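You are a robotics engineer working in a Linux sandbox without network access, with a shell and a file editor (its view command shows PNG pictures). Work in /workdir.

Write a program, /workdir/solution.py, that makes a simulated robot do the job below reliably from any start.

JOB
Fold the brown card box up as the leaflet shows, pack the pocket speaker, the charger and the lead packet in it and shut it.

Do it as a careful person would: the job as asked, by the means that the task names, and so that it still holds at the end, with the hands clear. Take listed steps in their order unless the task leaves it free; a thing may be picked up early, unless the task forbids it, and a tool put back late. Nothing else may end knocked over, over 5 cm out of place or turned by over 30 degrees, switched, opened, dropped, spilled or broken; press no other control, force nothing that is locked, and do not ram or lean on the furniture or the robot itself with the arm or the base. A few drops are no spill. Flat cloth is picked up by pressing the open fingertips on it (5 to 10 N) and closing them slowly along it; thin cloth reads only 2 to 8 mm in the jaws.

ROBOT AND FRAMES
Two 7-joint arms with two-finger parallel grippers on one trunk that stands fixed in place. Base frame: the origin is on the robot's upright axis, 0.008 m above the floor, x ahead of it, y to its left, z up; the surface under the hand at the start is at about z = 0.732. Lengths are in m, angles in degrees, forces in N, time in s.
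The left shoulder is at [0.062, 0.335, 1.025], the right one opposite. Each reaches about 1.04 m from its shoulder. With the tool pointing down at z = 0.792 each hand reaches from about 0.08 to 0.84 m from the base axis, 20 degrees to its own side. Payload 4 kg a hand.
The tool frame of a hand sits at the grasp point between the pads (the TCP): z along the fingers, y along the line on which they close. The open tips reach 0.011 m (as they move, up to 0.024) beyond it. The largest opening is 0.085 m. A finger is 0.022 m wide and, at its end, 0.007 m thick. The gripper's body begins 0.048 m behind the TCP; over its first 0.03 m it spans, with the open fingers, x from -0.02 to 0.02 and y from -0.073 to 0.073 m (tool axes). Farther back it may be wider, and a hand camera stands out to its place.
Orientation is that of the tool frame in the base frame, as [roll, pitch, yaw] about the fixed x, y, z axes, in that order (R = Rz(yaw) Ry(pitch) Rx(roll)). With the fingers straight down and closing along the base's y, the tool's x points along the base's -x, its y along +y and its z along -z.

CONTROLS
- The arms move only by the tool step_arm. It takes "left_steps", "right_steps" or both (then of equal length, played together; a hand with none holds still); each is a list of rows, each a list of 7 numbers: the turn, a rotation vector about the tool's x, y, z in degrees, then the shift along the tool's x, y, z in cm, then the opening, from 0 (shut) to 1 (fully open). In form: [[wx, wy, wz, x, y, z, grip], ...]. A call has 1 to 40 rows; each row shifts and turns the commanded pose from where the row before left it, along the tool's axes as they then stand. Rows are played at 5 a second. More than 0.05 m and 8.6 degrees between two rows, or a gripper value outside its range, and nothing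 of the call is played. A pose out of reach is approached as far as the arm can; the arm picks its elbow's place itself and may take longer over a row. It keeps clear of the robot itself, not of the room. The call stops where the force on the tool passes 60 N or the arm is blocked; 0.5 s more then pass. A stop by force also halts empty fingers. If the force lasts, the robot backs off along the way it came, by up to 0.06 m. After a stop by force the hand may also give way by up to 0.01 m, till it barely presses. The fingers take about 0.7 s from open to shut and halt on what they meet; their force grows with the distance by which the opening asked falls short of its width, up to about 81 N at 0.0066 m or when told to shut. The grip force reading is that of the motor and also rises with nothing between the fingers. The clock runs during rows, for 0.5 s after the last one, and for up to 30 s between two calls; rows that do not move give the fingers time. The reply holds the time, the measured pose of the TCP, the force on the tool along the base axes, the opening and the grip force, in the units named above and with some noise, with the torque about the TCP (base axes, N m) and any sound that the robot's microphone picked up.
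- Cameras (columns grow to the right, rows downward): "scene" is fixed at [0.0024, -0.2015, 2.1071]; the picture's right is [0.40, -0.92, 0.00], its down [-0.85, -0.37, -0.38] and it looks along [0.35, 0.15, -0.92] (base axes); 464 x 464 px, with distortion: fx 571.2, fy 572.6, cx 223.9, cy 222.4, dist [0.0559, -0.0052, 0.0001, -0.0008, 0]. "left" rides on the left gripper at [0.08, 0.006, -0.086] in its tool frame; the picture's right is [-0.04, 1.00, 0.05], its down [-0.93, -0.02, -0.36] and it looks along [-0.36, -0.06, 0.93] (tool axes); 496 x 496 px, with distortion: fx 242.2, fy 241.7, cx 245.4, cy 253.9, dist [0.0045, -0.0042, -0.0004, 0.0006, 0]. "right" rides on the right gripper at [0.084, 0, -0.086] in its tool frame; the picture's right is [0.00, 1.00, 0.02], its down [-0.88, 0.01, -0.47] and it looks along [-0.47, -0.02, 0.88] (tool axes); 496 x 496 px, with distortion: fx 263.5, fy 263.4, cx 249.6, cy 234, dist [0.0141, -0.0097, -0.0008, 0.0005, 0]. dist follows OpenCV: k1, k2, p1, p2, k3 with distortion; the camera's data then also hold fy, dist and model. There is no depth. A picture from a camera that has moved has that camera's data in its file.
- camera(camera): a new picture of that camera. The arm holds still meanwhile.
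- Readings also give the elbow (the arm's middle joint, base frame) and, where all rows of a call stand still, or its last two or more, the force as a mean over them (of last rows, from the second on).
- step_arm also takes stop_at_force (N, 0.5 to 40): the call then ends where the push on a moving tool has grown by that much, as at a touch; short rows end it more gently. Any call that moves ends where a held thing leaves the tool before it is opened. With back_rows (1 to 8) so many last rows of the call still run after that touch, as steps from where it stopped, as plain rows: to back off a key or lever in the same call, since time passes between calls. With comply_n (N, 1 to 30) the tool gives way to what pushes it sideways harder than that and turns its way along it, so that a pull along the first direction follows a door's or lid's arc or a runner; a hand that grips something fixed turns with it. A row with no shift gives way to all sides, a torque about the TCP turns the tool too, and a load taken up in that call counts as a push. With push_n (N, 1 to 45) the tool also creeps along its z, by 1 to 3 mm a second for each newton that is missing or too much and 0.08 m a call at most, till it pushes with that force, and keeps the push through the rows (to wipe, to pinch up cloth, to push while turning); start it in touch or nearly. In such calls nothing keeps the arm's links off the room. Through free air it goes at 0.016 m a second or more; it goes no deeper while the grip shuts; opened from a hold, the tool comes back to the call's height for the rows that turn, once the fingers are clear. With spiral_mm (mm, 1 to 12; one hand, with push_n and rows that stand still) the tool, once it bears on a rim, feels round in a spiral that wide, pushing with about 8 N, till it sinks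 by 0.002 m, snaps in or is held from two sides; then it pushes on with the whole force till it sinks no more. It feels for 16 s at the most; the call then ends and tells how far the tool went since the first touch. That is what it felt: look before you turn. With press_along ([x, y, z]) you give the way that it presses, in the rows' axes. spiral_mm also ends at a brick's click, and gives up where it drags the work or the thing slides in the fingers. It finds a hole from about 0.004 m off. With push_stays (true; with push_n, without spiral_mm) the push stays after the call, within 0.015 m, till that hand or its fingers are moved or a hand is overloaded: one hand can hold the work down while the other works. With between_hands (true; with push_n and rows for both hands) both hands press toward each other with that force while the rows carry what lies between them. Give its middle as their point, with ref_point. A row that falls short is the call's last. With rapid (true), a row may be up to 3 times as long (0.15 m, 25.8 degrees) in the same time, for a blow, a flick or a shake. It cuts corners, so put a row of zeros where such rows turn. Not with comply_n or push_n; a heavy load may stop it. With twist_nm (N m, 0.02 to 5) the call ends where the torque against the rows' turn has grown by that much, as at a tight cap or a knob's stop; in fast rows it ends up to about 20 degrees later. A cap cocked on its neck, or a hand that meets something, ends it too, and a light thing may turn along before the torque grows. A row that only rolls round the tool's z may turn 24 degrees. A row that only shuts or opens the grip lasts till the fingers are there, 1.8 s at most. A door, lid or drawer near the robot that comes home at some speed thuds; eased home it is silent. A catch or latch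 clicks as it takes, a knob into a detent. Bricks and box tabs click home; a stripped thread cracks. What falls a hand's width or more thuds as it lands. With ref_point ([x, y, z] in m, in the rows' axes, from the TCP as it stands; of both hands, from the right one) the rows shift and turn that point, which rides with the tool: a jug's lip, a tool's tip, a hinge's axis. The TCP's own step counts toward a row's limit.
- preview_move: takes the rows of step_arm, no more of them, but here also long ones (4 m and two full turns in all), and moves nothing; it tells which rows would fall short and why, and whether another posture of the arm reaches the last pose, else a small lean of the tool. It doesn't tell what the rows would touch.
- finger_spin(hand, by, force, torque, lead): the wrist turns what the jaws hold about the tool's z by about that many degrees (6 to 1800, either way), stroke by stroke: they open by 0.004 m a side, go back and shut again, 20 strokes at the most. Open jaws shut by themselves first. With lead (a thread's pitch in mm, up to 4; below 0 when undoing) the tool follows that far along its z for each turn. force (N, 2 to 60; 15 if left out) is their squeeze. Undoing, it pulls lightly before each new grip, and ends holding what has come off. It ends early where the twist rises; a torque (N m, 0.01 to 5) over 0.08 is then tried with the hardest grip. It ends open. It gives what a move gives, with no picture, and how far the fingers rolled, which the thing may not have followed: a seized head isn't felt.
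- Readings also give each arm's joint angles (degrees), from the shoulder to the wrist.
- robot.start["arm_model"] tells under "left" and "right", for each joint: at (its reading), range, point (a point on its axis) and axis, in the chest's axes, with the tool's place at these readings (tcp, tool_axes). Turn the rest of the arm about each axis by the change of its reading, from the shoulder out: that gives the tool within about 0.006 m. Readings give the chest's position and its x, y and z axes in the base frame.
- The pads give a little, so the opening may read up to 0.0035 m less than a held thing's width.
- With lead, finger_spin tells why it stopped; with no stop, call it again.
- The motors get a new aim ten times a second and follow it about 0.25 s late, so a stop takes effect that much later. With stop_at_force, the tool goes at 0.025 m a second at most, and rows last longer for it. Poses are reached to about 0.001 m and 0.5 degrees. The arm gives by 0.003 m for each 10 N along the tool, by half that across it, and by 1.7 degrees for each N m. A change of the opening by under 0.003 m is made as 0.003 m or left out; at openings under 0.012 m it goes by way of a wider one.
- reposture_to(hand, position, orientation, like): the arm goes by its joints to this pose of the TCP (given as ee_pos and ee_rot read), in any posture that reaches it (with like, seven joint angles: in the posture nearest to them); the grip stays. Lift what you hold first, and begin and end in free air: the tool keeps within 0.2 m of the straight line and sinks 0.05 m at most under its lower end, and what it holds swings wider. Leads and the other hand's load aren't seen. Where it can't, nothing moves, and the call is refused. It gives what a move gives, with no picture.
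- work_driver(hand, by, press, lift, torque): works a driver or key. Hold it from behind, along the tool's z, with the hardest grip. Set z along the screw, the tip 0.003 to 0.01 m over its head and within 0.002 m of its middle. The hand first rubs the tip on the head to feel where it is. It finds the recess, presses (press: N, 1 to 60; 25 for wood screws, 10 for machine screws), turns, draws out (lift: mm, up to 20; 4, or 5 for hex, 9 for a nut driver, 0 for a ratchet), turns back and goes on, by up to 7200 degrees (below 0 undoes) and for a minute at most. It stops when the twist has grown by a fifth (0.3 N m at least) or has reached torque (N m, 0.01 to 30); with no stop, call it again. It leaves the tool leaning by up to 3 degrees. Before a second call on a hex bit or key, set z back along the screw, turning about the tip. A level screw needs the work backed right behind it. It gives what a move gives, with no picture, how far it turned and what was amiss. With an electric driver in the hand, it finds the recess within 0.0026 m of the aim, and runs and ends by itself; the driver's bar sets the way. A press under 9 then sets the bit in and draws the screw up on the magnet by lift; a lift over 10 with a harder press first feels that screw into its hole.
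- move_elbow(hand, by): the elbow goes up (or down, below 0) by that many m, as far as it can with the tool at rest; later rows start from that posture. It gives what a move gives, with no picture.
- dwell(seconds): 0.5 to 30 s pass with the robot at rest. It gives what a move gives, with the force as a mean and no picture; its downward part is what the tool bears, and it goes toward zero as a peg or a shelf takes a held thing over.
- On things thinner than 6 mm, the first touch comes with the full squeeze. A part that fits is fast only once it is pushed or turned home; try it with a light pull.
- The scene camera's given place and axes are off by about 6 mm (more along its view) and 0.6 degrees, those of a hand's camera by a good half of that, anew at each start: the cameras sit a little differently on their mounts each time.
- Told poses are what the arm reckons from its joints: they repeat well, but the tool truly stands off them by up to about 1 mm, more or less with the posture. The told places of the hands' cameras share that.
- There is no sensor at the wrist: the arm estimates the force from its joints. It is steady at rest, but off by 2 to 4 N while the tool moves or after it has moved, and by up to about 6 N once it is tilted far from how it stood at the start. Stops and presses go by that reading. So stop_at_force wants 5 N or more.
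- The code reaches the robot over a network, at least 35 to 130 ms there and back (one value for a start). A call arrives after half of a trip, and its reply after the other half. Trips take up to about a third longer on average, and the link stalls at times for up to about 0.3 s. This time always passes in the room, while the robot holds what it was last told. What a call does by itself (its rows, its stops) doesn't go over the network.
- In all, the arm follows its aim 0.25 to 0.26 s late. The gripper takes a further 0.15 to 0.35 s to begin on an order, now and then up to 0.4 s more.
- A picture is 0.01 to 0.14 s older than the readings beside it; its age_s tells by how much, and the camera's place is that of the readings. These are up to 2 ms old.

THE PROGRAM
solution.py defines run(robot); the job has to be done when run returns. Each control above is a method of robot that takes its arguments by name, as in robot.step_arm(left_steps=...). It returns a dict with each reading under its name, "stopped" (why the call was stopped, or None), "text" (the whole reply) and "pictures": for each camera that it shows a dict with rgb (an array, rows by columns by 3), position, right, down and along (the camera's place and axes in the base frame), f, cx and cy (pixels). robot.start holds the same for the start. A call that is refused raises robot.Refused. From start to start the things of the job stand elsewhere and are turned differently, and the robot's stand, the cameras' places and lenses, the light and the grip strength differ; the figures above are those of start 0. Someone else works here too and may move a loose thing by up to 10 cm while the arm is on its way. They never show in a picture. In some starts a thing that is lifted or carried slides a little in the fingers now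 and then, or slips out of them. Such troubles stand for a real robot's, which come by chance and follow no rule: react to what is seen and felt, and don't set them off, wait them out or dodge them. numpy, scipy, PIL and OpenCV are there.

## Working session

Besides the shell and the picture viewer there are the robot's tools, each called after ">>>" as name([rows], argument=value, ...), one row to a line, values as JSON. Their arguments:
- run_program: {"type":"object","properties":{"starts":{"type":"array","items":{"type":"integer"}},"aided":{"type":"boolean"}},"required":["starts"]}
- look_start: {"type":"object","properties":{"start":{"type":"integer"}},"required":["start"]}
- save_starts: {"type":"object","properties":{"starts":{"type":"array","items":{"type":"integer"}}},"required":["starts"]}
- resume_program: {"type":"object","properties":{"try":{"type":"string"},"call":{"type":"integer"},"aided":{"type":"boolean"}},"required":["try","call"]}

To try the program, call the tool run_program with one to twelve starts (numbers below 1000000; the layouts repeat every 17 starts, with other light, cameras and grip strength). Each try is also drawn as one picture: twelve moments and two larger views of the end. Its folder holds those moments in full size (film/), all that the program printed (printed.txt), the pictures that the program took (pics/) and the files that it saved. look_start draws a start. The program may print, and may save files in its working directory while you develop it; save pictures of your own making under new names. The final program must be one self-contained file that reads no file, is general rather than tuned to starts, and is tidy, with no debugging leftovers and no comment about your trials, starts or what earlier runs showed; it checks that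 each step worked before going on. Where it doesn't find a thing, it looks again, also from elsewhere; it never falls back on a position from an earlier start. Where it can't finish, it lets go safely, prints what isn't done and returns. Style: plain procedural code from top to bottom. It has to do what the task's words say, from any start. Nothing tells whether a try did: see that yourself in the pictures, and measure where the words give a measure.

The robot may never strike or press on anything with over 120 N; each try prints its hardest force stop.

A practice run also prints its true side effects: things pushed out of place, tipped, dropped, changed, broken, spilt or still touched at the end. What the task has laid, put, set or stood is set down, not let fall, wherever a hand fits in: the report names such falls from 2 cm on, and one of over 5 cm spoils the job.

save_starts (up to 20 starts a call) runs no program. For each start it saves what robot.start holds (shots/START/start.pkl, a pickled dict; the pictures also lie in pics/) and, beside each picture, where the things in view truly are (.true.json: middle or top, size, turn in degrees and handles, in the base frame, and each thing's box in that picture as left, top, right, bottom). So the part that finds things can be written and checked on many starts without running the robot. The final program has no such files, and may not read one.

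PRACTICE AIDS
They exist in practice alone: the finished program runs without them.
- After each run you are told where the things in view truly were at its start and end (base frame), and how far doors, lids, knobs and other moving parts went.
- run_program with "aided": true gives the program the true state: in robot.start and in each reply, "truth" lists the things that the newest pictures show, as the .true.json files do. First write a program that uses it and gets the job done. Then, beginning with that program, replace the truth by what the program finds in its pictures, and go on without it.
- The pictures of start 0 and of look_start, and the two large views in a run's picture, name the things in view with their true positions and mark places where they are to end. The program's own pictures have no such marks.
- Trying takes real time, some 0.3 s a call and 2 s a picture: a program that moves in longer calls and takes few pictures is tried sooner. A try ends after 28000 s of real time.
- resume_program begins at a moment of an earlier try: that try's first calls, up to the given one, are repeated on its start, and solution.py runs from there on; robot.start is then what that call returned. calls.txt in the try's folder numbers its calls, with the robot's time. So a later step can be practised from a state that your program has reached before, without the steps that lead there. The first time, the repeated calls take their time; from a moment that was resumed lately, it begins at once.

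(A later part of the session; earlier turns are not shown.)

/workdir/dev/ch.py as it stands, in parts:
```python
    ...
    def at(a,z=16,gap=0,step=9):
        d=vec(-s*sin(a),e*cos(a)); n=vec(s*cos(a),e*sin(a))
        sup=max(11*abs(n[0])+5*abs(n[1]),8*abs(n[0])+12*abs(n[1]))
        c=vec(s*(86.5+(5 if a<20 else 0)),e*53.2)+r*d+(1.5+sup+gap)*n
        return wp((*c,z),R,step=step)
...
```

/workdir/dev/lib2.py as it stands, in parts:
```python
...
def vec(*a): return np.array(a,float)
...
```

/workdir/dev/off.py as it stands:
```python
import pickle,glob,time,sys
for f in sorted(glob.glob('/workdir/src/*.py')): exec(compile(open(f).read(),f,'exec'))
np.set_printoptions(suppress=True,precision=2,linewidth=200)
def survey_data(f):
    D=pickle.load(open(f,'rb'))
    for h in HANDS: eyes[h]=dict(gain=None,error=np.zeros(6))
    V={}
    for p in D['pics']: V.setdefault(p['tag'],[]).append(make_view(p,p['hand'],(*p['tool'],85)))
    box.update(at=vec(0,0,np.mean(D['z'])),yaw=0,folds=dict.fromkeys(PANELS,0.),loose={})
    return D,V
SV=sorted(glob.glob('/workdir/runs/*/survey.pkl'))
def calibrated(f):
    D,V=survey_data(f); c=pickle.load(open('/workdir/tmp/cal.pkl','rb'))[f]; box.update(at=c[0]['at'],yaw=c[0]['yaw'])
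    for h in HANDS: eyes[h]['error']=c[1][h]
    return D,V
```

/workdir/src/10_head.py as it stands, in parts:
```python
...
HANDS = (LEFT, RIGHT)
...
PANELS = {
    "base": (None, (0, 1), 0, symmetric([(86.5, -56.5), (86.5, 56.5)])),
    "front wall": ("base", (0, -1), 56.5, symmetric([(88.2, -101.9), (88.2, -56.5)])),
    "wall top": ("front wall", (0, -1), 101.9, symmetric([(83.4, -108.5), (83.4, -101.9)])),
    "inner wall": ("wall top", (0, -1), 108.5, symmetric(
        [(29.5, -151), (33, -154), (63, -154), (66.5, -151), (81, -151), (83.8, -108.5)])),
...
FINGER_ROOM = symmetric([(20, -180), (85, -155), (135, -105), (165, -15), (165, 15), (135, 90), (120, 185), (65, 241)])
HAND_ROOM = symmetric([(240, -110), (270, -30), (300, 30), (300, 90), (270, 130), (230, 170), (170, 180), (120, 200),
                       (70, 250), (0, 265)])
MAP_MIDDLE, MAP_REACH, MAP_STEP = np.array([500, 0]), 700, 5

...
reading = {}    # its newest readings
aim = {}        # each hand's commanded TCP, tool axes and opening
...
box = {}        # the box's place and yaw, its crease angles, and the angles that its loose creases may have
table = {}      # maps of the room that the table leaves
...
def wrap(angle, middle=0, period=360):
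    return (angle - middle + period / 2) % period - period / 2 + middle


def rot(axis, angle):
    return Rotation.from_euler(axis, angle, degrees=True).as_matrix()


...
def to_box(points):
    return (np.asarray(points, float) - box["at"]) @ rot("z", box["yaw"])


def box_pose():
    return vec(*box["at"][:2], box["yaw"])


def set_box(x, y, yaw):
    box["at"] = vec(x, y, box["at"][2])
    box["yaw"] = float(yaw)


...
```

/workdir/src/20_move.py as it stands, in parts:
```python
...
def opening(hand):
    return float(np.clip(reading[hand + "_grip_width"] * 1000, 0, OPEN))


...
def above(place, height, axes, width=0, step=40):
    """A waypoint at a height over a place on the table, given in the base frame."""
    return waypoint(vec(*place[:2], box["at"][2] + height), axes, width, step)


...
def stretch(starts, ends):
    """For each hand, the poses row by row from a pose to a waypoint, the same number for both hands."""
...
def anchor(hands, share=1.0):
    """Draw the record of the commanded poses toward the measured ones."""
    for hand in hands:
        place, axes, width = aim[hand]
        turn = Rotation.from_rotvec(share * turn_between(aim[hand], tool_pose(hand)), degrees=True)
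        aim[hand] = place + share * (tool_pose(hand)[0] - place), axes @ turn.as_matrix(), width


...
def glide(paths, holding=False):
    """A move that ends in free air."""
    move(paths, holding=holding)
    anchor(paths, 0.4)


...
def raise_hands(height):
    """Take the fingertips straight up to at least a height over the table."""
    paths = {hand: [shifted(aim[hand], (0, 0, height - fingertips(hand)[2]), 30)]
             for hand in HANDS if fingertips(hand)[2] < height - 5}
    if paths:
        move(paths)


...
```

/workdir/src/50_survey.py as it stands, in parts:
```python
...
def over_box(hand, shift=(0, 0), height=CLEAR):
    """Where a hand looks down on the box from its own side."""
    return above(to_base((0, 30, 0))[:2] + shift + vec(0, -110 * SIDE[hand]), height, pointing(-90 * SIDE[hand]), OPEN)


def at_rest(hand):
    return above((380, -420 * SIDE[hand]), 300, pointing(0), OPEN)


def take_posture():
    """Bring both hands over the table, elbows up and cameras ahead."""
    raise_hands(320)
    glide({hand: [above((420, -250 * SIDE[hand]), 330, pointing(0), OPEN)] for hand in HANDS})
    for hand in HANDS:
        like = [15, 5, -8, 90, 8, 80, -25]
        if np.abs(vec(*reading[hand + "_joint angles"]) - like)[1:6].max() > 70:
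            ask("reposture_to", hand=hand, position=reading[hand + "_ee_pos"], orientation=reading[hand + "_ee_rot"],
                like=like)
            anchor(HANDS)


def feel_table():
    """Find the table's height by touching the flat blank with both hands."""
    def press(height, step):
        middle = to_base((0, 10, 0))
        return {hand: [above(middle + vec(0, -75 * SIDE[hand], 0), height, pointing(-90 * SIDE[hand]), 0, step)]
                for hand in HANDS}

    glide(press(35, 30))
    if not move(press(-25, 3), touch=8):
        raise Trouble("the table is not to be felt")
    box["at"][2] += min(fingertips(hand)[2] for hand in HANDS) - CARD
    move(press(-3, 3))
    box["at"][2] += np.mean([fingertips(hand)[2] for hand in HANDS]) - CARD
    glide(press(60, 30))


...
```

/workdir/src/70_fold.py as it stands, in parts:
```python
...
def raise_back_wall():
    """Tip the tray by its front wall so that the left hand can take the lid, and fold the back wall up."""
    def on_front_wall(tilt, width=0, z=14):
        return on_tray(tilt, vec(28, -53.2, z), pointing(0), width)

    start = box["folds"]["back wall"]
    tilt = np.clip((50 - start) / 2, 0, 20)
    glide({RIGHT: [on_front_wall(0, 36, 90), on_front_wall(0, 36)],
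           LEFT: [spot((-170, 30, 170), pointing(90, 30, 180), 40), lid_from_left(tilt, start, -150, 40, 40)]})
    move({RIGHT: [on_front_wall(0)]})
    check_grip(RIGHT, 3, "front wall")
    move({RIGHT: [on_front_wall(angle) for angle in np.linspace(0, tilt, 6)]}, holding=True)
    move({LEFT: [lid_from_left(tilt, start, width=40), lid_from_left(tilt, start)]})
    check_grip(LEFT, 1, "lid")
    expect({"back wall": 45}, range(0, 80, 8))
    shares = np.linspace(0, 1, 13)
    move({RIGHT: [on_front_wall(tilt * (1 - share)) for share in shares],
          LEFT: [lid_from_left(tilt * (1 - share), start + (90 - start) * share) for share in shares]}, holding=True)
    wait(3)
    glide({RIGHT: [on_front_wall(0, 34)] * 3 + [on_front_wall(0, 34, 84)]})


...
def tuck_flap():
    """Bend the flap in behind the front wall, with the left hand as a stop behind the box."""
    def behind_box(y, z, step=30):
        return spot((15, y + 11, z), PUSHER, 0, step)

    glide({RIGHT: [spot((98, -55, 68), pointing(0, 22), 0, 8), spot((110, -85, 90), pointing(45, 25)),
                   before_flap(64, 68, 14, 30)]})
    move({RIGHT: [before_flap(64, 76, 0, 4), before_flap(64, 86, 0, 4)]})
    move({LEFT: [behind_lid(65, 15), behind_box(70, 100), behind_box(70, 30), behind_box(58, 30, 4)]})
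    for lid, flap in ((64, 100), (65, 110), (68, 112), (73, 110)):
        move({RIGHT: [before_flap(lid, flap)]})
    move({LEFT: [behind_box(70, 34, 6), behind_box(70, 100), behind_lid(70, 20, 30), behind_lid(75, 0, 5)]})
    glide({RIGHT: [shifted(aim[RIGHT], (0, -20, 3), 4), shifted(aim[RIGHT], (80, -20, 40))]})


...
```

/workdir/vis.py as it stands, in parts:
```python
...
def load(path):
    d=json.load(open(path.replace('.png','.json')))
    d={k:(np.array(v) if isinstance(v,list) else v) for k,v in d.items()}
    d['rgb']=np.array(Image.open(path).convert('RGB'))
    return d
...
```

```bash
cd /workdir && python3 - <<'E'
s=open('src/50_survey.py').read()
a=s.index('def take_posture'); b=s.index('def feel_table')
s=s[:a]+'''def take_posture():
    """Bring both hands to their resting places, elbows up and cameras ahead."""
    raise_hands(335)
    for hand in sorted(HANDS, key=lambda hand: abs(aim[hand][0][1])):
        place, axes, width, _ = at_rest(hand)
        ask("reposture_to", hand=hand, position=(place / 1000).tolist(), like=[-15, -5, 0, 100, 15, 85, -10],
            orientation=Rotation.from_matrix(axes).as_euler("xyz", degrees=True).tolist())
        anchor([hand])


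'''+s[b:]
s=s.replace("above((380, -420 * SIDE[hand]), 300,","above((400, -400 * SIDE[hand]), 335,")
open('src/50_survey.py','w').write(s)
E
cat > dev/mock.py <<'E'
C={}; exec(open('/workdir/dev/col.py').read(),C)
exec(open('/workdir/dev/off.py').read())
box.update(at=vec(0,0,0),yaw=-90.,folds=dict.fromkeys(PANELS,0.),loose={})
C['setbox']((0,0),-90,0)
LOG=[]; TAG=['']
def tool_pose(h): return aim[h]
def move(paths,touch=None,holding=False):
    import inspect as I
    tag=[f.function for f in I.stack() if f.function not in('move','glide')][0]
    for i in range(max(map(len,paths.values()))):
        ends={h:p[min(i,len(p)-1)] for h,p in paths.items()}
        T=stretch({h:aim[h] for h in paths},ends)
        for k in range(len(list(T.values())[0])):
            for h in T: aim[h]=T[h][k]
            LOG.append((tag,dict(aim)))
def wait(s): pass
def check_grip(*a): pass
def clear_away(r): return False
def inspect_box():
    raise_hands(CLEAR-60); glide({h:[over_box(h)] for h in HANDS})
_ft=fingertips
def fingertips(h):
    p=_ft(h); return p+(0,0,7*(abs(p[2]-39)<.1))
for h in HANDS: aim[h]=over_box(h)[:3]
for _,step,*a in JOB[2:]:
    if step is not pack: step(*a)
E
cat > tmp/t7.py <<'E'
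exec(open('dev/mock.py').read())
im=np.full((700,1000),400.); worst={}
for tag,A in LOG[::2]:
    H={h:C['place'](A[h]) for h in HANDS}; P=np.vstack([v for h in HANDS for v in H[h].values()]); P=P[(abs(P[:,0])<499)&(abs(P[:,1])<349)]
    np.minimum.at(im,((350-P[:,1]).astype(int),(P[:,0]+500).astype(int)),P[:,2])
    g=C['gaps'](H[LEFT],H[RIGHT],25)
    if g:
        d=int(g.split()[0].split(':')[1]); worst[tag]=min(worst.get(tag,(99,'')),(d,g))
print(*worst.items(),sep='\n'); print(len(LOG)/5)
im=ndimage.minimum_filter(im,7); o=cv2.applyColorMap((im.clip(0,300)/300*255).astype(np.uint8),cv2.COLORMAP_JET)
for P in (HAND_ROOM,FINGER_ROOM): cv2.polylines(o,[(np.array(P)*(1,-1)+(500,350)).astype(np.int32)],True,(255,255,255))
o[50::100]=0;o[:,::100]=0
cv2.imwrite('tmp/b.png',o)
E
time python3 tmp/t7.py
```

```text
('raise_front_wall', (19, 'link+/link-:19'))
('roll_inner_wall', (20, 'link+/link-:20'))
('tuck_flap', (13, 'cam/link-:13 link-/cam:15'))
('inspect_box', (10, 'cam/link-:10'))
178.2
real	0m5.920s
user	0m5.825s
sys	0m0.212s
```

View /workdir/tmp/b.png

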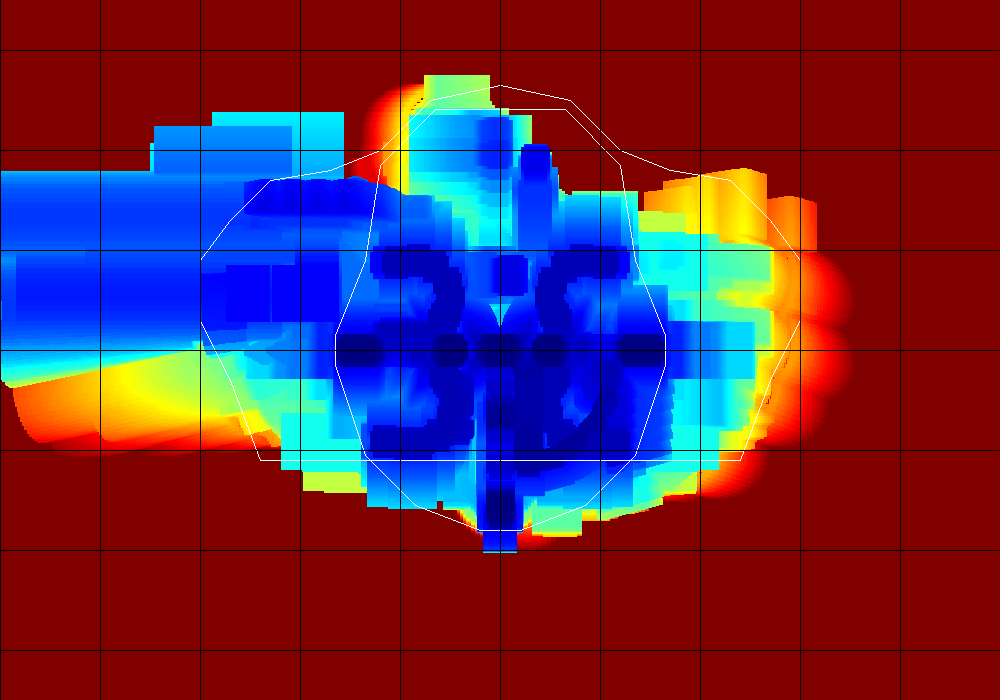

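```bash
cd /workdir && python3 - <<'E'
s=open('src/10_head.py').read()
a=s.index('HAND_ROOM ='); b=s.index('MAP_MIDDLE')
s=s[:a]+'''HAND_ROOM = [(240, -110), (270, -30), (300, 30), (300, 90), (270, 130), (230, 170), (170, 180), (120, 200), (70, 245),
             (0, 265), (-70, 265), (-140, 255), (-280, 230), (-350, 215)]
'''+s[b:]
open('src/10_head.py','w').write(s)
s=open('src/70_fold.py').read()
s=s.replace("tilt * (1 - share)","tilt * (1 - share ** 2)").replace("(80, -20, 40)","(120, -20, 50)")
open('src/70_fold.py','w').write(s)
E
cat > dev/wrap.py <<'E'


# ================= development wrapper
import pickle, copy, base64, sys, time, traceback
np.set_printoptions(suppress=True, linewidth=200, precision=1)
DEV = {"calls": 0, "truth": {}, "pics": [], "states": []}
_ask, _locate, _move, _find, _fit, _persist = ask, locate_box, move, find_things, fit_box, persist
def _short(n): return ''.join(w[0] for w in n.upper().split()) if ' ' in n else n.upper()[:3]
def _state(): return copy.deepcopy(dict(aim=aim, eyes=eyes, box=box, things=things))
def _caller():
    f = sys._getframe(2)
    while f.f_code.co_name in ('glide', 'look', 'look_from', '<listcomp>', 'carry', 'wait'): f = f.f_back
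    return f"{f.f_code.co_name}:{f.f_lineno}"
def ask(control, **kw):
    DEV["calls"] += 1
    r = _ask(control, **kw)
    for t in r.get("truth") or []: DEV["truth"][t["name"].replace("brown card box ", "").replace("lid wing", "wing").replace("lid flap", "flap")] = t
    extra = [l for l in r['text'].split('\n') if not l.startswith(('clock', 'left_', 'right_', 'chest', 'left joints', 'right joints', 'taken', 'head')) and 'as much as was asked' not in l]
    if extra: print('>>', DEV["calls"], extra)
    if control == "camera":
        p = dict(r["pictures"][kw["camera"]]); p.pop("rgb")
        DEV["pics"].append(dict(p, hand=kw["camera"], tool=tool_pose(kw["camera"]) if kw["camera"] in HANDS else None, call=DEV["calls"], tag=_caller(), step=DEV.get("step"), state=_state(), truth=dict(DEV["truth"])))
    return r
def _f(v): return ' '.join(f'{x:.0f}' for x in v)
def _tb():
    b = DEV["truth"].get("brown card box")
    return f"err[{' '.join(f'{x:.1f}' for x in to_box(np.array(b['centre']) * 1000) - (0, 0, 1.5))} {wrap(b['yaw'] - box['yaw']):.1f}] t{b['tilt']}" if b else ''
def _tf(): return ' '.join(f"{_short(n)}{DEV['truth'][n]['now']:.0f}" for n in PANELS if n in DEV['truth'] and abs(DEV['truth'][n].get('now', 0)) > 0.5)
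def move(paths, **kw):
    tag = _caller()
    try: return _move(paths, **kw)
    finally:
        s = f". {DEV['calls']} {reading['clock']:.0f} {tag}"
        for h in paths:
            R = rot('z', -box['yaw'])
            s += f" {h[0].upper()}[{_f(fingertips(h))}] e[{_f(R @ (aim[h][0] - tool_pose(h)[0]))}] F[{_f(R @ np.array(reading[h + '_force']))}] w{opening(h):.1f}/{reading[h + '_grasp_force']:.0f}"
        print(s, '|', _tf(), _tb())
def fit_box(*a, **k):
    DEV["share"] = _fit(*a, **k); DEV.setdefault("shares", []).append(round(float(DEV["share"]), 2)); return DEV["share"]
def locate_box(views):
    DEV["shares"] = []; t = time.process_time(); ok = _locate(views); T = DEV["truth"]
    print(f"LOC {DEV['calls']} {DEV['shares']} {_f(box_pose())} {_tb()}", ' '.join(f"{_short(n)}{box['folds'][n]:.0f}" + (f"/{T[n]['now']:.0f}" if n in T else '') for n in PANELS if n in box['loose'] or n in T and abs(T[n]['now'] - box['folds'][n]) > 11), f"{time.process_time() - t:.1f}s")
    if CHEAT and "brown card box" in T:
        b = T["brown card box"]
        if not ok or np.linalg.norm(to_box(np.array(b['centre']) * 1000)[:2]) > 4: set_box(b['centre'][0] * 1000, b['centre'][1] * 1000, b['yaw']); print('CHEAT pose')
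        for n in box["loose"]:
            if n in T and abs(T[n]['now'] - box['folds'][n]) > 12: box['folds'][n] = T[n]['now']; print('CHEAT', n)
        return True
    return ok
def find_things(*a):
    F = _find(*a); s = f"THG {DEV['calls']}"
    for n, x in F.items():
        T = DEV["truth"].get(n); s += f" | {n[:3]} {_f(x['at'])} {x['width']:.0f}x{x['length']:.0f}"
        if T: s += ' e %.1f %.1f l%.1f a%.0f' % (*(x['at'] - np.array(T['centre'][:2]) * 1000), x['length'] - T['size'][1] * 1000, 0 if x['heading'] is None else wrap(x['heading'] - T['yaw'] - 90, 0, 180))
    print(s); return F
def persist(step, *a):
    DEV["step"] = [j[1:] for j in ALL].index((step, *a))
    print(f"== step {DEV['step']} {step.__name__} {a} call {DEV['calls']} t={reading['clock']:.0f}")
    DEV["states"].append(dict(_state(), step=DEV["step"], call=DEV["calls"]))
    return _persist(step, *a)
_begin, _run, ALL = begin, run, list(JOB)
def begin(robot):
    _begin(robot)
    if RESUME:
        import zlib
        S = pickle.loads(zlib.decompress(base64.b64decode(RESUME))); DEV["calls"] = S["call"]
        for k in ("aim", "eyes", "box", "things", "table"): globals()[k].update(S[k])
        for k in table: table[k] = table[k].astype(float)
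def run(robot):
    JOB[:] = ALL[FIRST:LAST]
    try: _run(robot)
    except Exception: print(traceback.format_exc())
    finally:
        pickle.dump(dict(DEV, table=table), open("dev.pkl", "wb"))
        print("END", DEV['calls'], f"t={reading['clock']:.0f}", _tf(), _tb()); print(' ' * 3000)
E
cat > mk.py <<'E'
import sys,glob,pickle,base64,zlib
# usage: mk.py final | [cheat] [last=N] [from=RUN:STEP] [extra=file]
src=''.join(open(f).read() for f in sorted(glob.glob('/workdir/src/*.py')))
A=dict((a.split('=')+[1])[:2] for a in sys.argv[1:])
if 'final' not in A:
    res,first=None,0
    if 'from' in A:
        r,first=A['from'].split(':'); first=int(first); D=pickle.load(open(glob.glob(f'/workdir/runs/{r}*/dev.pkl')[0],'rb'))
        S=[s for s in D['states'] if s['step']==first][0]; S['table']={k:v.clip(-100,127).astype('int8') for k,v in D['table'].items()}
        res=base64.b64encode(zlib.compress(pickle.dumps(S))).decode(); print('resume at call',S['call'])
    src+=f"\nCHEAT={'cheat' in A}; FIRST={first}; LAST={A.get('last')}; RESUME={res!r}\n"+open('/workdir/dev/wrap.py').read()
    if 'extra' in A: src+=open(A['extra']).read()
open('/workdir/solution.py','w').write(src); compile(src,'s','exec')
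E
cat > log.sh <<'E'
# log.sh RUNPREFIX [pattern] : compact log
for P in /workdir/runs/$1*; do echo "### $(basename $P)"; grep -E "${2:-^[^. ]}" $P/printed.txt | cut -c1-${3:-200}; done; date
E
python3 mk.py cheat; wc -l solution.py
```

```text
1408 solution.py
```

>>> run_program(starts=[1,5,8], aided=true)

```text
start 1: the program ran to its end; ended at 818 s after 435 calls; force stops 0; side effects: none; picture: runs/040_start1/film.png
truly, at the start (base frame, m): brown card box middle [0.501, -0.023, 0.75], turned -72.0 degrees; pocket speaker middle [0.687, 0.281, 0.759], turned -144.0 degrees; brown card box inside top [0.503, -0.022, 0.752], turned -72.0 degrees; charger middle [0.509, -0.279, 0.759], turned -149.0 degrees; lead packet middle [0.613, 0.22, 0.759], turned 75.0 degrees; brown card box right front ear middle [0.457, -0.152, 0.75], turned to -0.0 degrees (shut 90.0, open 0.0); brown card box right side middle [0.535, -0.127, 0.75], turned to 0.0 degrees (shut 90.0, open 0.0); brown card box right back ear middle [0.609, -0.102, 0.75], turned to 0.0 degrees (shut 90.0, open 0.0); brown card box front wall middle [0.426, -0.047, 0.75], turned to -0.0 degrees (shut 90.0, open 0.0); brown card box wall top middle [0.401, -0.055, 0.75], turned to -0.0 degrees (shut 90.0, open 0.0); brown card box inner wall middle [0.377, -0.063, 0.75], turned to -0.0 degrees (shut 90.0, open 0.0); brown card box back wall middle [0.576, 0.001, 0.75], turned to -0.0 degrees (shut 90.0, open 0.0); brown card box right lid wing middle [0.679, -0.068, 0.75], turned to 0.0 degrees (shut 90.0, open 0.0); leaflet middle [0.766, -0.371, 0.882], turned -87.0 degrees; brown card box lid middle [0.647, 0.024, 0.75], turned to -0.0 degrees (shut 90.0, open 0.0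); brown card box left back ear middle [0.542, 0.105, 0.75], turned to 0.0 degrees (shut 90.0, open 0.0)
truly, at the end (base frame, m): brown card box middle [0.5, 0.11, 0.75], turned -106.0 degrees; pocket speaker middle [0.518, 0.151, 0.762], turned 169.0 degrees; brown card box inside top [0.501, 0.11, 0.752], turned -106.0 degrees; charger middle [0.506, 0.063, 0.762], turned -101.0 degrees; lead packet middle [0.574, 0.327, 0.759], turned 73.0 degrees; brown card box left side middle [0.524, 0.194, 0.773], turned to 88.5 degrees (shut 90.0, open 0.0); brown card box left lid wing middle [0.655, 0.15, 0.809], turned to 91.2 degrees (shut 90.0, open 0.0); brown card box left back ear middle [0.569, 0.155, 0.773], turned to 89.0 degrees (shut 90.0, open 0.0); brown card box wall top middle [0.448, 0.125, 0.796], turned to 77.4 degrees (shut 90.0, open 0.0); brown card box inner wall middle [0.452, 0.124, 0.775], turned to 101.5 degrees (shut 90.0, open 0.0); brown card box front wall middle [0.445, 0.126, 0.773], turned to 89.5 degrees (shut 90.0, open 0.0); brown card box back wall middle [0.574, 0.089, 0.76], turned to 26.2 degrees (shut 90.0, open 0.0); brown card box lid middle [0.637, 0.07, 0.793], turned to 0.2 degrees (shut 90.0, open 0.0); brown card box lid flap middle [0.68, 0.058, 0.834], turned to 67.8 degrees (shut 90.0, open 0.0); brown card box right back ear middle [0.53, 0.016, 0.784], turned to 84.8 degrees (shut 90.0, open 0.0); brown card box right front ear middle [0.441, 0.04, 0.783], turned to 124.8 degrees (shut 90.0, open 0.0)
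truly, parts that move: brown card box right front ear turns from 90 (shut) to 0 (open) degrees: -0 at the start, -1.7 to 161.9 on the way, 124.8 at the end; brown card box right side turns from 90 (shut) to 0 (open) degrees: 0 at the start, 0 to 135.1 on the way, 48.6 at the end; brown card box right back ear turns from 90 (shut) to 0 (open) degrees: 0 at the start, -4.1 to 145.9 on the way, 84.8 at the end; brown card box front wall turns from 90 (shut) to 0 (open) degrees: -0 at the start, -0.6 to 90.9 on the way, 89.5 at the end; brown card box wall top turns from 90 (shut) to 0 (open) degrees: -0 at the start, -0 to 98.8 on the way, 77.4 at the end; brown card box inner wall turns from 90 (shut) to 0 (open) degrees: -0 at the start, -7.7 to 109.3 on the way, 101.5 at the end; brown card box back wall turns from 90 (shut) to 0 (open) degrees: -0 at the start, -0.4 to 88.5 on the way, 26.2 at the end; brown card box right lid wing turns from 90 (shut) to 0 (open) degrees: 0 at the start, 0 to 153.7 on the way, 89.2 at the end

start 5: the program ran to its end; ended at 563 s after 203 calls; force stops 0; side effects: none; picture: runs/040_start5/film.png
truly, at the start (base frame, m): brown card box middle [0.541, -0.096, 0.735], turned 100.0 degrees; pocket speaker middle [0.643, 0.076, 0.743], turned 144.0 degrees; brown card box inside top [0.54, -0.096, 0.736], turned 100.0 degrees; charger middle [0.464, 0.148, 0.743], turned -159.0 degrees; lead packet middle [0.326, -0.302, 0.743], turned -171.0 degrees; brown card box left back ear middle [0.483, -0.217, 0.735], turned to 0.0 degrees (shut 90.0, open 0.0); brown card box left lid wing middle [0.405, -0.219, 0.735], turned to 0.0 degrees (shut 90.0, open 0.0); brown card box right side middle [0.522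, 0.012, 0.735], turned to 0.0 degrees (shut 90.0, open 0.0); brown card box left side middle [0.56, -0.203, 0.735], turned to 0.0 degrees (shut 90.0, open 0.0); brown card box right front ear middle [0.603, 0.026, 0.735], turned to -0.0 degrees (shut 90.0, open 0.0); brown card box right back ear middle [0.445, -0.002, 0.735], turned to 0.0 degrees (shut 90.0, open 0.0); leaflet middle [0.539, -0.53, 0.866], turned -86.0 degrees; brown card box back wall middle [0.463, -0.109, 0.735], turned to -0.0 degrees (shut 90.0, open 0.0); brown card box lid middle [0.39, -0.122, 0.735], turned to -0.0 degrees (shut 90.0, open 0.0); brown card box left front ear middle [0.641, -0.189, 0.735], turned to -0.0 degrees (shut 90.0, open 0.0); brown card box lid flap middle [0.322, -0.134, 0.735], turned to 0.0 degrees (shut 90.0, open 0.0)
truly, at the end (base frame, m): brown card box middle [0.518, 0.051, 0.735], turned -109.0 degrees; pocket speaker middle [0.7, 0.235, 0.743], turned 146.0 degrees; brown card box inside top [0.52, 0.05, 0.737], turned -109.0 degrees; charger middle [0.46, 0.29, 0.743], turned -160.0 degrees; lead packet middle [0.321, -0.335, 0.743], turned -171.0 degrees; brown card box left side middle [0.553, 0.154, 0.735], turned to 0.0 degrees (shut 90.0, open 0.0); brown card box left back ear middle [0.627, 0.129, 0.735], turned to 0.0 degrees (shut 90.0, open 0.0); brown card box right back ear middle [0.558, -0.077, 0.735], turned to 0.1 degrees (shut 90.0, open 0.0); brown card box right lid wing middle [0.634, -0.092, 0.735], turned to -0.1 degrees (shut 90.0, open 0.0); brown card box left front ear middle [0.476, 0.18, 0.735], turned to 0.6 degrees (shut 90.0, open 0.0); brown card box left lid wing middle [0.697, 0.094, 0.735], turned to -0.0 degrees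 (shut 90.0, open 0.0); brown card box back wall middle [0.593, 0.026, 0.735], turned to 0.0 degrees (shut 90.0, open 0.0); brown card box right side middle [0.483, -0.052, 0.735], turned to -0.0 degrees (shut 90.0, open 0.0); brown card box lid middle [0.663, 0.002, 0.735], turned to 0.0 degrees (shut 90.0, open 0.0); brown card box front wall middle [0.443, 0.076, 0.735], turned to 0.0 degrees (shut 90.0, open 0.0); brown card box lid flap middle [0.729, -0.021, 0.735], turned to 0.0 degrees (shut 90.0, open 0.0)
truly, parts that move: brown card box left back ear turns from 90 (shut) to 0 (open) degrees: 0 at the start, 0 to 0.2 on the way, 0 at the end; brown card box left lid wing turns from 90 (shut) to 0 (open) degrees: 0 at the start, 0 to 0.1 on the way, -0 at the end; brown card box right side turns from 90 (shut) to 0 (open) degrees: 0 at the start, -0.1 to 0.1 on the way, -0 at the end; brown card box left side turns from 90 (shut) to 0 (open) degrees: 0 at the start, 0 to 0.2 on the way, 0 at the end; brown card box right front ear turns from 90 (shut) to 0 (open) degrees: -0 at the start, -0 to 0.2 on the way, 0.2 at the end; brown card box right back ear turns from 90 (shut) to 0 (open) degrees: 0 at the start, 0 to 0.2 on the way, 0.1 at the end; brown card box back wall turns from 90 (shut) to 0 (open) degrees: -0 at the start, -0.1 to -0 on the way, 0 at the end; brown card box lid turns from 90 (shut) to 0 (open) degrees: -0 at the start, -0 to 0.1 on the way, 0 at the end

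start 8: the program ran to its end; ended at 90 s after 46 calls; force stops 0; side effects: lead packet broken; picture: runs/040_start8/film.png
truly, at the start (base frame, m): brown card box middle [0.632, 0.033, 0.747], turned -98.0 degrees; pocket speaker middle [0.669, -0.266, 0.757], turned 41.0 degrees; brown card box inside top [0.634, 0.032, 0.749], turned -98.0 degrees; charger middle [0.6, 0.292, 0.755], turned -102.0 degrees; lead packet middle [0.738, 0.21, 0.754], turned -112.0 degrees; brown card box left front ear middle [0.565, 0.151, 0.747], turned to -0.0 degrees (shut 90.0, open 0.0); brown card box right front ear middle [0.537, -0.065, 0.747], turned to -0.0 degrees (shut 90.0, open 0.0); brown card box left side middle [0.646, 0.141, 0.747], turned to 0.0 degrees (shut 90.0, open 0.0); brown card box right side middle [0.618, -0.076, 0.747], turned to 0.0 degrees (shut 90.0, open 0.0); brown card box inner wall middle [0.503, 0.05, 0.747], turned to 0.0 degrees (shut 90.0, open 0.0); brown card box wall top middle [0.528, 0.046, 0.747], turned to -0.0 degrees (shut 90.0, open 0.0); brown card box front wall middle [0.553, 0.043, 0.747], turned to -0.0 degrees (shut 90.0, open 0.0); brown card box right back ear middle [0.696, -0.086, 0.747], turned to 0.0 degrees (shut 90.0, open 0.0); brown card box left back ear middle [0.724, 0.13, 0.747], turned to 0.0 degrees (shut 90.0, open 0.0)
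truly, at the end (base frame, m): brown card box middle [0.632, 0.033, 0.747], turned -98.0 degrees; pocket speaker middle [0.669, -0.266, 0.757], turned 41.0 degrees; brown card box inside top [0.634, 0.032, 0.749], turned -98.0 degrees; charger middle [0.6, 0.292, 0.755], turned -102.0 degrees; lead packet middle [0.685, 0.372, 0.754], turned -112.0 degrees; brown card box left back ear middle [0.724, 0.13, 0.747], turned to 0.0 degrees (shut 90.0, open 0.0); brown card box left lid wing middle [0.799, 0.11, 0.747], turned to 0.0 degrees (shut 90.0, open 0.0); brown card box left side middle [0.646, 0.141, 0.747], turned to 0.0 degrees (shut 90.0, open 0.0); brown card box back wall middle [0.711, 0.022, 0.747], turned to 0.0 degrees (shut 90.0, open 0.0); brown card box lid middle [0.784, 0.013, 0.747], turned to -0.0 degrees (shut 90.0, open 0.0); brown card box right back ear middle [0.696, -0.086, 0.747], turned to 0.0 degrees (shut 90.0, open 0.0); brown card box right lid wing middle [0.774, -0.085, 0.747], turned to 0.0 degrees (shut 90.0, open 0.0); brown card box left front ear middle [0.565, 0.151, 0.747], turned to -0.0 degrees (shut 90.0, open 0.0); brown card box lid flap middle [0.853, 0.003, 0.747], turned to -0.0 degrees (shut 90.0, open 0.0); brown card box right side middle [0.618, -0.076, 0.747], turned to 0.0 degrees (shut 90.0, open 0.0); brown card box front wall middle [0.553, 0.043, 0.747], turned to -0.0 degrees (shut 90.0, open 0.0)
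truly, parts that move: brown card box left front ear turns from 90 (shut) to 0 (open) degrees: -0 at the start, -0 to -0 on the way, -0 at the end; brown card box right front ear turns from 90 (shut) to 0 (open) degrees: -0 at the start, -0 to -0 on the way, -0 at the end; brown card box left side turns from 90 (shut) to 0 (open) degrees: 0 at the start, 0 to 0 on the way, 0 at the end; brown card box right side turns from 90 (shut) to 0 (open) degrees: 0 at the start, 0 to 0 on the way, 0 at the end; brown card box inner wall turns from 90 (shut) to 0 (open) degrees: 0 at the start, 0 to 0 on the way, -0 at the end; brown card box wall top turns from 90 (shut) to 0 (open) degrees: -0 at the start, -0 to -0 on the way, -0 at the end; brown card box front wall turns from 90 (shut) to 0 (open) degrees: -0 at the start, -0 to -0 on the way, -0 at the end; brown card box right back ear turns from 90 (shut) to 0 (open) degrees: 0 at the start, 0 to 0 on the way, 0 at the end
```

```bash
cd /workdir && bash log.sh 040_start8 . 220 | tail -32; bash log.sh 040_start5 '^(LOC|>>|==|[a-z]|St)' 200
```

```text
THG 25 | lea 740 213 35x62 e 1.7 2.6 l-1.2 a0
. 26 49 pick_up:871 L[-192 81 31] e[0 1 1] F[-1 -0 3] w75.3/0 |  err[0.4 -1.7 0.0 -0.4] t0
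. 27 51 pick_up:872 L[-193 81 7] e[1 0 0] F[1 0 2] w75.3/0 |  err[0.4 -1.7 0.0 -0.4] t0
. 28 52 set_opening:286 L[-192 81 4] e[0 -0 -0] F[-1 0 1] w64.5/0 |  err[0.4 -1.7 0.0 -0.4] t0
. 29 53 set_opening:286 L[-192 81 4] e[0 -0 -1] F[-2 0 2] w62.0/6 |  err[0.4 -1.7 0.0 -0.4] t0
. 30 55 set_opening:286 L[-192 81 4] e[0 -0 -1] F[-2 0 4] w59.5/11 |  err[0.4 -1.7 0.0 -0.4] t0
>> 31 ['heard: crack']
. 31 57 set_opening:286 L[-192 82 4] e[0 -0 -2] F[-2 -1 5] w56.4/11 |  err[0.4 -1.7 0.0 -0.4] t0
. 32 59 set_opening:286 L[-192 82 4] e[0 -1 -2] F[-1 -1 6] w53.6/12 |  err[0.4 -1.7 0.0 -0.4] t0
. 33 60 set_opening:286 L[-192 82 4] e[0 -1 -3] F[-1 -1 6] w50.8/19 |  err[0.4 -1.7 0.0 -0.4] t0
. 34 62 pick_up:881 L[-192 81 39] e[0 0 -1] F[-0 -1 2] w50.8/19 |  err[0.4 -1.7 0.0 -0.4] t0
. 35 64 park:908 L[-345 6 40] e[-0 -0 0] F[1 1 -0] w50.8/19 |  err[0.4 -1.7 0.0 -0.4] t0
. 36 66 set_down:895 L[-346 6 7] e[0 -0 1] F[2 0 1] w50.8/18 |  err[0.4 -1.7 0.0 -0.4] t0
. 37 68 set_down:901 L[-346 6 101] e[0 -0 -1] F[1 -2 1] w58.9/0 |  err[0.4 -1.7 0.0 -0.4] t0
THG 38 | lea 686 374 35x53 e 0.6 2.0 l-10.0 a-1
. 39 69 raise_hands:306 L[-347 6 129] e[1 0 1] F[-2 -0 0] w58.9/0 |  err[0.4 -1.7 0.0 -0.4] t0
. 40 73 inspect_box:796 L[-110 16 190] e[1 -0 0] F[0 -1 1] w85.0/0 R[110 45 190] e[-1 -1 -0] F[-0 0 0] w85.0/0 |  err[0.4 -1.7 0.0 -0.4] t0
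LOC 42 [0.97] 634 33 262 err[0.3 -1.6 0.0 -0.4] t0  0.2s
THG 42
>> 43 ['left hand out of reach, approached as far as the arm can: row 22 (row 22: joint 4 at its end (1 is at the shoulder); short by 0.006 m and 8.0 degrees)']
. 43 81 slide_blank:966 L[-139 100 134] e[0 0 0] F[-1 0 2] w4.0/0 R[141 114 132] e[-25 -0 -120] F[1 -2 -0] w4.0/0 |  err[0.3 -1.6 0.0 -0.4] t0
a pose is out of reach; trying again
>> 44 ['right hand out of reach, approached as far as the arm can: row 16 (row 16: joint 4 at its end (1 is at the shoulder); short by 0.006 m and 1.0 degrees)']
. 44 86 let_go:317 L[-139 100 134] e[0 -0 60] F[-0 -0 2] w0.0/38 R[156 110 204] e[0 0 0] F[-0 0 -0] w0.0/38 |  err[0.3 -1.6 0.0 -0.4] t0
>> 45 ['left hand out of reach, approached as far as the arm can: row 1 (row 1: joint 4 at its end (1 is at the shoulder); short by 0.017 m and 0.0 degrees)']
. 45 87 raise_hands:306 L[-139 99 146] e[0 0 0] F[0 -1 1] w23.9/0 |  err[0.3 -1.6 0.0 -0.4] t0
Stopped, as a pose is out of reach. Not done: bringing the box round, folding the right side, folding the left side, folding the right ears, folding the left ears, folding and locking the front wall, folding the back wal
>> 46 ['left hand out of reach, approached as far as the arm can: row 7 (row 7: joint 4 at its end (1 is at the shoulder); short by 0.013 m and 0.0 degrees)', 'right hand out of reach, approached as far as the arm can: r
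. 46 90 let_go:317 L[-139 97 159] e[0 0 0] F[-0 -0 0] w44.0/0 R[156 108 214] e[0 0 0] F[1 -1 -1] w0.0/37 |  err[0.3 -1.6 0.0 -0.4] t0
END 46 t=90  err[0.3 -1.6 0.0 -0.4] t0
                                                                                                                                                                                                                            
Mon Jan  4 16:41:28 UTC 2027
### 040_start5
== step 0 survey () call 0 t=0
== step 1 bring_blank () call 16 t=39
LOC 20 [0.98] 541 -98 100 err[1.7 -0.2 0.1 0.0] t0  0.2s
>> 48 ['stopped in row 5 (left hand): the held thing left the tool; the commanded pose is now the measured one']
the arm stopped: stopped in row 5 (left hand): the held thing left the tool; the commanded pose is now the measured one; trying again
LOC 53 [0.98] 541 -98 100 err[1.6 -0.2 0.1 0.0] t0  0.2s
LOC 61 [0.02, 0.06] 515 54 185 err[-25.2 168.7 0.1 -72.0] t0  0.5s
LOC 81 [0.98] 555 -114 113 err[2.3 -1.0 0.1 -0.1] t0  0.2s
LOC 101 [0.98] 555 -114 113 err[2.3 -0.8 0.1 -0.1] t0  0.2s
LOC 108 [0.02, 0.08] 516 54 184 err[-34.0 168.5 0.1 -68.7] t0  0.5s
LOC 115 [0.94] 523 56 182 err[0.2 -3.0 0.1 -0.4] t0  0.2s
LOC 124 [0.08, 0.92] 545 48 239 err[-0.9 -1.6 0.1 0.6] t0  0.6s
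LOC 132 [0.07, 0.93] 537 46 243 err[-1.5 -1.2 0.1 -0.2] t0  0.5s
the blank can't be brought round; trying again
LOC 141 [0.1, 0.93] 548 39 258 err[-1.2 -0.5 0.1 -0.0] t0  0.5s
LOC 149 [0.1, 0.94] 547 38 259 err[-2.1 -0.7 0.1 0.2] t0  0.5s
LOC 157 [0.1, 0.94] 546 37 259 err[-1.9 0.2 0.1 -0.2] t0  0.5s
LOC 165 [0.1, 0.95] 547 37 260 err[-1.3 -1.1 0.1 -0.0] t0  0.5s
LOC 173 [0.09, 0.94] 547 36 260 err[-1.6 -0.8 0.1 -0.3] t0  0.5s
LOC 181 [0.09, 0.94] 546 36 261 err[-1.4 -0.1 0.1 0.0] t0  0.5s
LOC 189 [0.2, 0.94] 547 33 264 err[-1.8 -0.2 0.1 0.3] t0  0.5s
LOC 197 [0.19, 0.94] 547 32 265 err[-1.6 -0.3 0.1 0.4] t0  0.5s
Stopped, as the blank can't be brought round. Not done: bringing the box round, folding the right side, folding the left side, folding the right ears, folding the left ears, folding and locking the fr
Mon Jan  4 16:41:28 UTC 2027
```

```bash
cd /workdir && bash log.sh 040_start1 '^(LOC|>>|==|[a-z]|St|CH)' 170
```

```text
### 040_start1
== step 0 survey () call 0 t=0
== step 1 bring_blank () call 16 t=36
LOC 20 [0.93] 502 -22 288 err[0.2 -1.6 -0.5 0.1] t0  0.2s
LOC 55 [0.93] 503 -22 288 err[0.4 -1.7 -0.5 0.1] t0  0.2s
LOC 63 [0.93] 486 40 287 err[0.6 -1.9 -0.5 0.5] t0  0.2s
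LOC 71 [0.94] 501 93 273 err[0.7 -1.0 -0.5 0.3] t0  0.2s
== step 2 fold_side ('right',) call 71 t=141
LOC 74 [0.95] 501 93 273 err[0.6 -1.1 -0.5 0.3] t0  0.2s
LOC 86 [0.93] 502 93 273 err[0.8 -1.9 -0.5 0.2] t0 RS83/79 0.2s
== step 3 fold_side ('left',) call 86 t=170
LOC 89 [0.94] 502 93 273 err[0.7 -2.1 -0.5 0.2] t0 RS83/79 0.2s
LOC 101 [0.94] 503 93 273 err[0.7 -2.2 -0.5 -0.0] t0 RS82/79 LS78/79 0.3s
== step 4 fold_ears ('right',) call 101 t=198
LOC 104 [0.94] 503 92 273 err[0.4 -2.0 -0.5 -0.0] t0 RS82/79 LS79/79 0.3s
LOC 117 [0.94] 505 94 275 err[1.4 -1.5 -0.5 0.3] t0 RS39/38 RFE90/90 RBE-1/-2 LS80/79 0.3s
the right back ear is not folded; trying again
LOC 121 [0.94] 505 94 275 err[1.6 -1.4 -0.5 0.3] t0 RS39/38 RFE90/90 RBE-1/-2 LS80/79 0.3s
LOC 134 [0.93] 508 94 276 err[1.6 -1.8 -0.5 0.5] t0 RS41/40 RFE90/90 RBE89/85 LS80/79 0.3s
== step 5 fold_ears ('left',) call 134 t=273
LOC 137 [0.92] 508 94 276 err[1.5 -1.7 -0.5 0.4] t0 RS41/40 RFE89/90 RBE89/85 LS79/79 0.4s
LOC 150 [0.91] 508 94 276 err[0.9 -1.9 -0.5 0.3] t0 RS41/40 RFE90/90 RBE89/85 LS72/73 LFE91/91 LBE92/89 0.4s
== step 6 fold_front_wall () call 150 t=308
LOC 153 [0.9] 508 94 276 err[0.8 -1.9 -0.5 0.3] t0 RS41/40 RFE89/90 RBE89/85 LS73/73 LFE92/91 LBE92/89 0.4s
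the right hand does not hold the inner wall; trying again
>> 164 ['heard: thud']
LOC 166 [0.84] 527 81 277 err[1.0 -1.8 0.5 0.0] t0 WT0/24 RS41/40 RFE89/89 RBE88/85 LS79/79 LFE105/90 LBE92/89 0.4s
CHEAT left front ear
>> 181 ['stopped in row 13 (right hand): the held thing left the tool; the commanded pose is now the measured one']
the right hand does not hold the front wall; trying again
>> 184 ['stopped in row 1 (right hand): the held thing left the tool; the commanded pose is now the measured one']
LOC 189 [0.25, 0.82] 537 135 271 err[0.8 -1.6 -0.5 -0.4] t0 FW55/50 WT0/40 IW0/11 RS40/38 RFE89/89 RBE88/84 LS80/79 LFE91/91 LBE91/89 1.1s
LOC 208 [0.67, 0.67] 537 135 271 err[1.2 -1.8 -0.5 -0.3] t0 FW70/50 WT0/40 IW0/11 RS39/38 RFE88/89 RBE88/84 LS21/79 LFE94/91 LBE91/89 1.2s
CHEAT left side
CHEAT front wall
LOC 222 [0.8] 536 136 271 err[1.1 -0.7 -0.5 -0.4] t0 WT90/78 RS90/35 RFE90/116 0.2s
== step 7 fold_lid () call 222 t=453
LOC 225 [0.8] 536 136 271 err[0.9 -0.7 -0.5 -0.3] t0 WT90/78 RS90/35 RFE90/116 0.2s
LOC 245 [0.79] 536 136 271 err[0.9 -0.7 -0.5 -0.3] t0 WT90/78 RS90/35 RFE90/116 0.2s
LOC 281 [0.8] 535 137 271 err[1.2 -0.6 -0.5 -0.1] t0 WT90/76 IW90/103 BW28/28 FLA69/68 RS90/37 RFE90/118 RW89/89 LW89/91 0.3s
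== step 8 pack ('pocket speaker',) call 281 t=584
LOC 284 [0.78] 535 137 271 err[1.1 -0.6 -0.5 -0.0] t0 WT90/76 IW90/103 BW27/28 FLA69/68 RS90/37 RFE90/118 RW90/89 LW89/91 0.3s
LOC 302 [0.79] 535 137 271 err[0.8 -0.6 -0.5 -0.1] t0 WT90/76 IW90/103 BW28/28 FLA70/68 RS90/37 RFE90/118 RW89/89 LW90/91 0.3s
== step 9 pack ('charger',) call 302 t=614
LOC 305 [0.79] 534 137 271 err[1.1 -0.4 -0.5 -0.1] t0 WT90/76 IW90/103 BW28/28 FLA71/68 RS90/37 RFE90/118 RW89/89 LW89/91 0.4s
LOC 322 [0.8] 525 127 265 err[0.7 -1.0 -0.5 0.6] t0 WT90/76 IW90/102 BW27/27 FLA70/68 RS90/48 RFE90/124 RW88/89 LW90/91 0.3s
the charger is not in the box; trying again
LOC 326 [0.75, 0.75] 525 127 265 err[0.9 -1.2 -0.5 0.5] t0 WT90/76 IW90/102 BW27/27 FLA70/68 RS90/48 RFE90/124 RW12/89 LW90/91 0.8s
CHEAT right wing
LOC 342 [0.79] 513 119 260 err[1.8 -0.2 -0.5 0.4] t0 WT90/77 IW90/102 BW26/26 FLA70/68 RS90/48 RFE90/125 RW87/89 LW88/91 0.4s
the charger is not in the box; trying again
LOC 346 [0.8] 513 118 260 err[1.3 -0.1 -0.5 0.4] t0 WT90/77 IW90/102 BW26/26 FLA70/68 RS90/48 RFE90/125 RW89/89 LW90/91 0.3s
LOC 363 [0.75, 0.75] 501 111 254 err[1.4 -0.2 -0.5 0.3] t0 WT90/77 IW90/102 BW26/26 FLA70/68 RS90/49 RFE90/125 RW89/89 LW92/91 0.8s
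== step 10 pack ('lead packet',) call 363 t=702
LOC 366 [0.76] 501 111 254 err[1.2 -0.2 -0.5 0.3] t0 WT90/77 IW90/102 BW26/26 FLA70/68 RS90/49 RFE90/125 RW89/89 LW106/91 0.3s
CHEAT left wing
the lead packet does not go in; trying again
LOC 390 [0.79] 500 111 254 err[1.4 -0.0 -0.5 0.4] t0 WT90/77 IW90/102 BW26/26 FLA70/68 RS90/49 RFE90/125 RW89/89 LW105/91 0.4s
CHEAT left wing
the lead packet does not go in; trying again
LOC 414 [0.78] 500 111 254 err[1.5 0.1 -0.5 0.3] t0 WT90/77 IW90/102 BW26/26 FLA70/68 RS90/49 RFE90/125 RW89/89 LW101/91 0.3s
Stopped, as the lead packet does not go in. Not done: packing the lead packet, shutting the box
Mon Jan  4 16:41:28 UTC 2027
```

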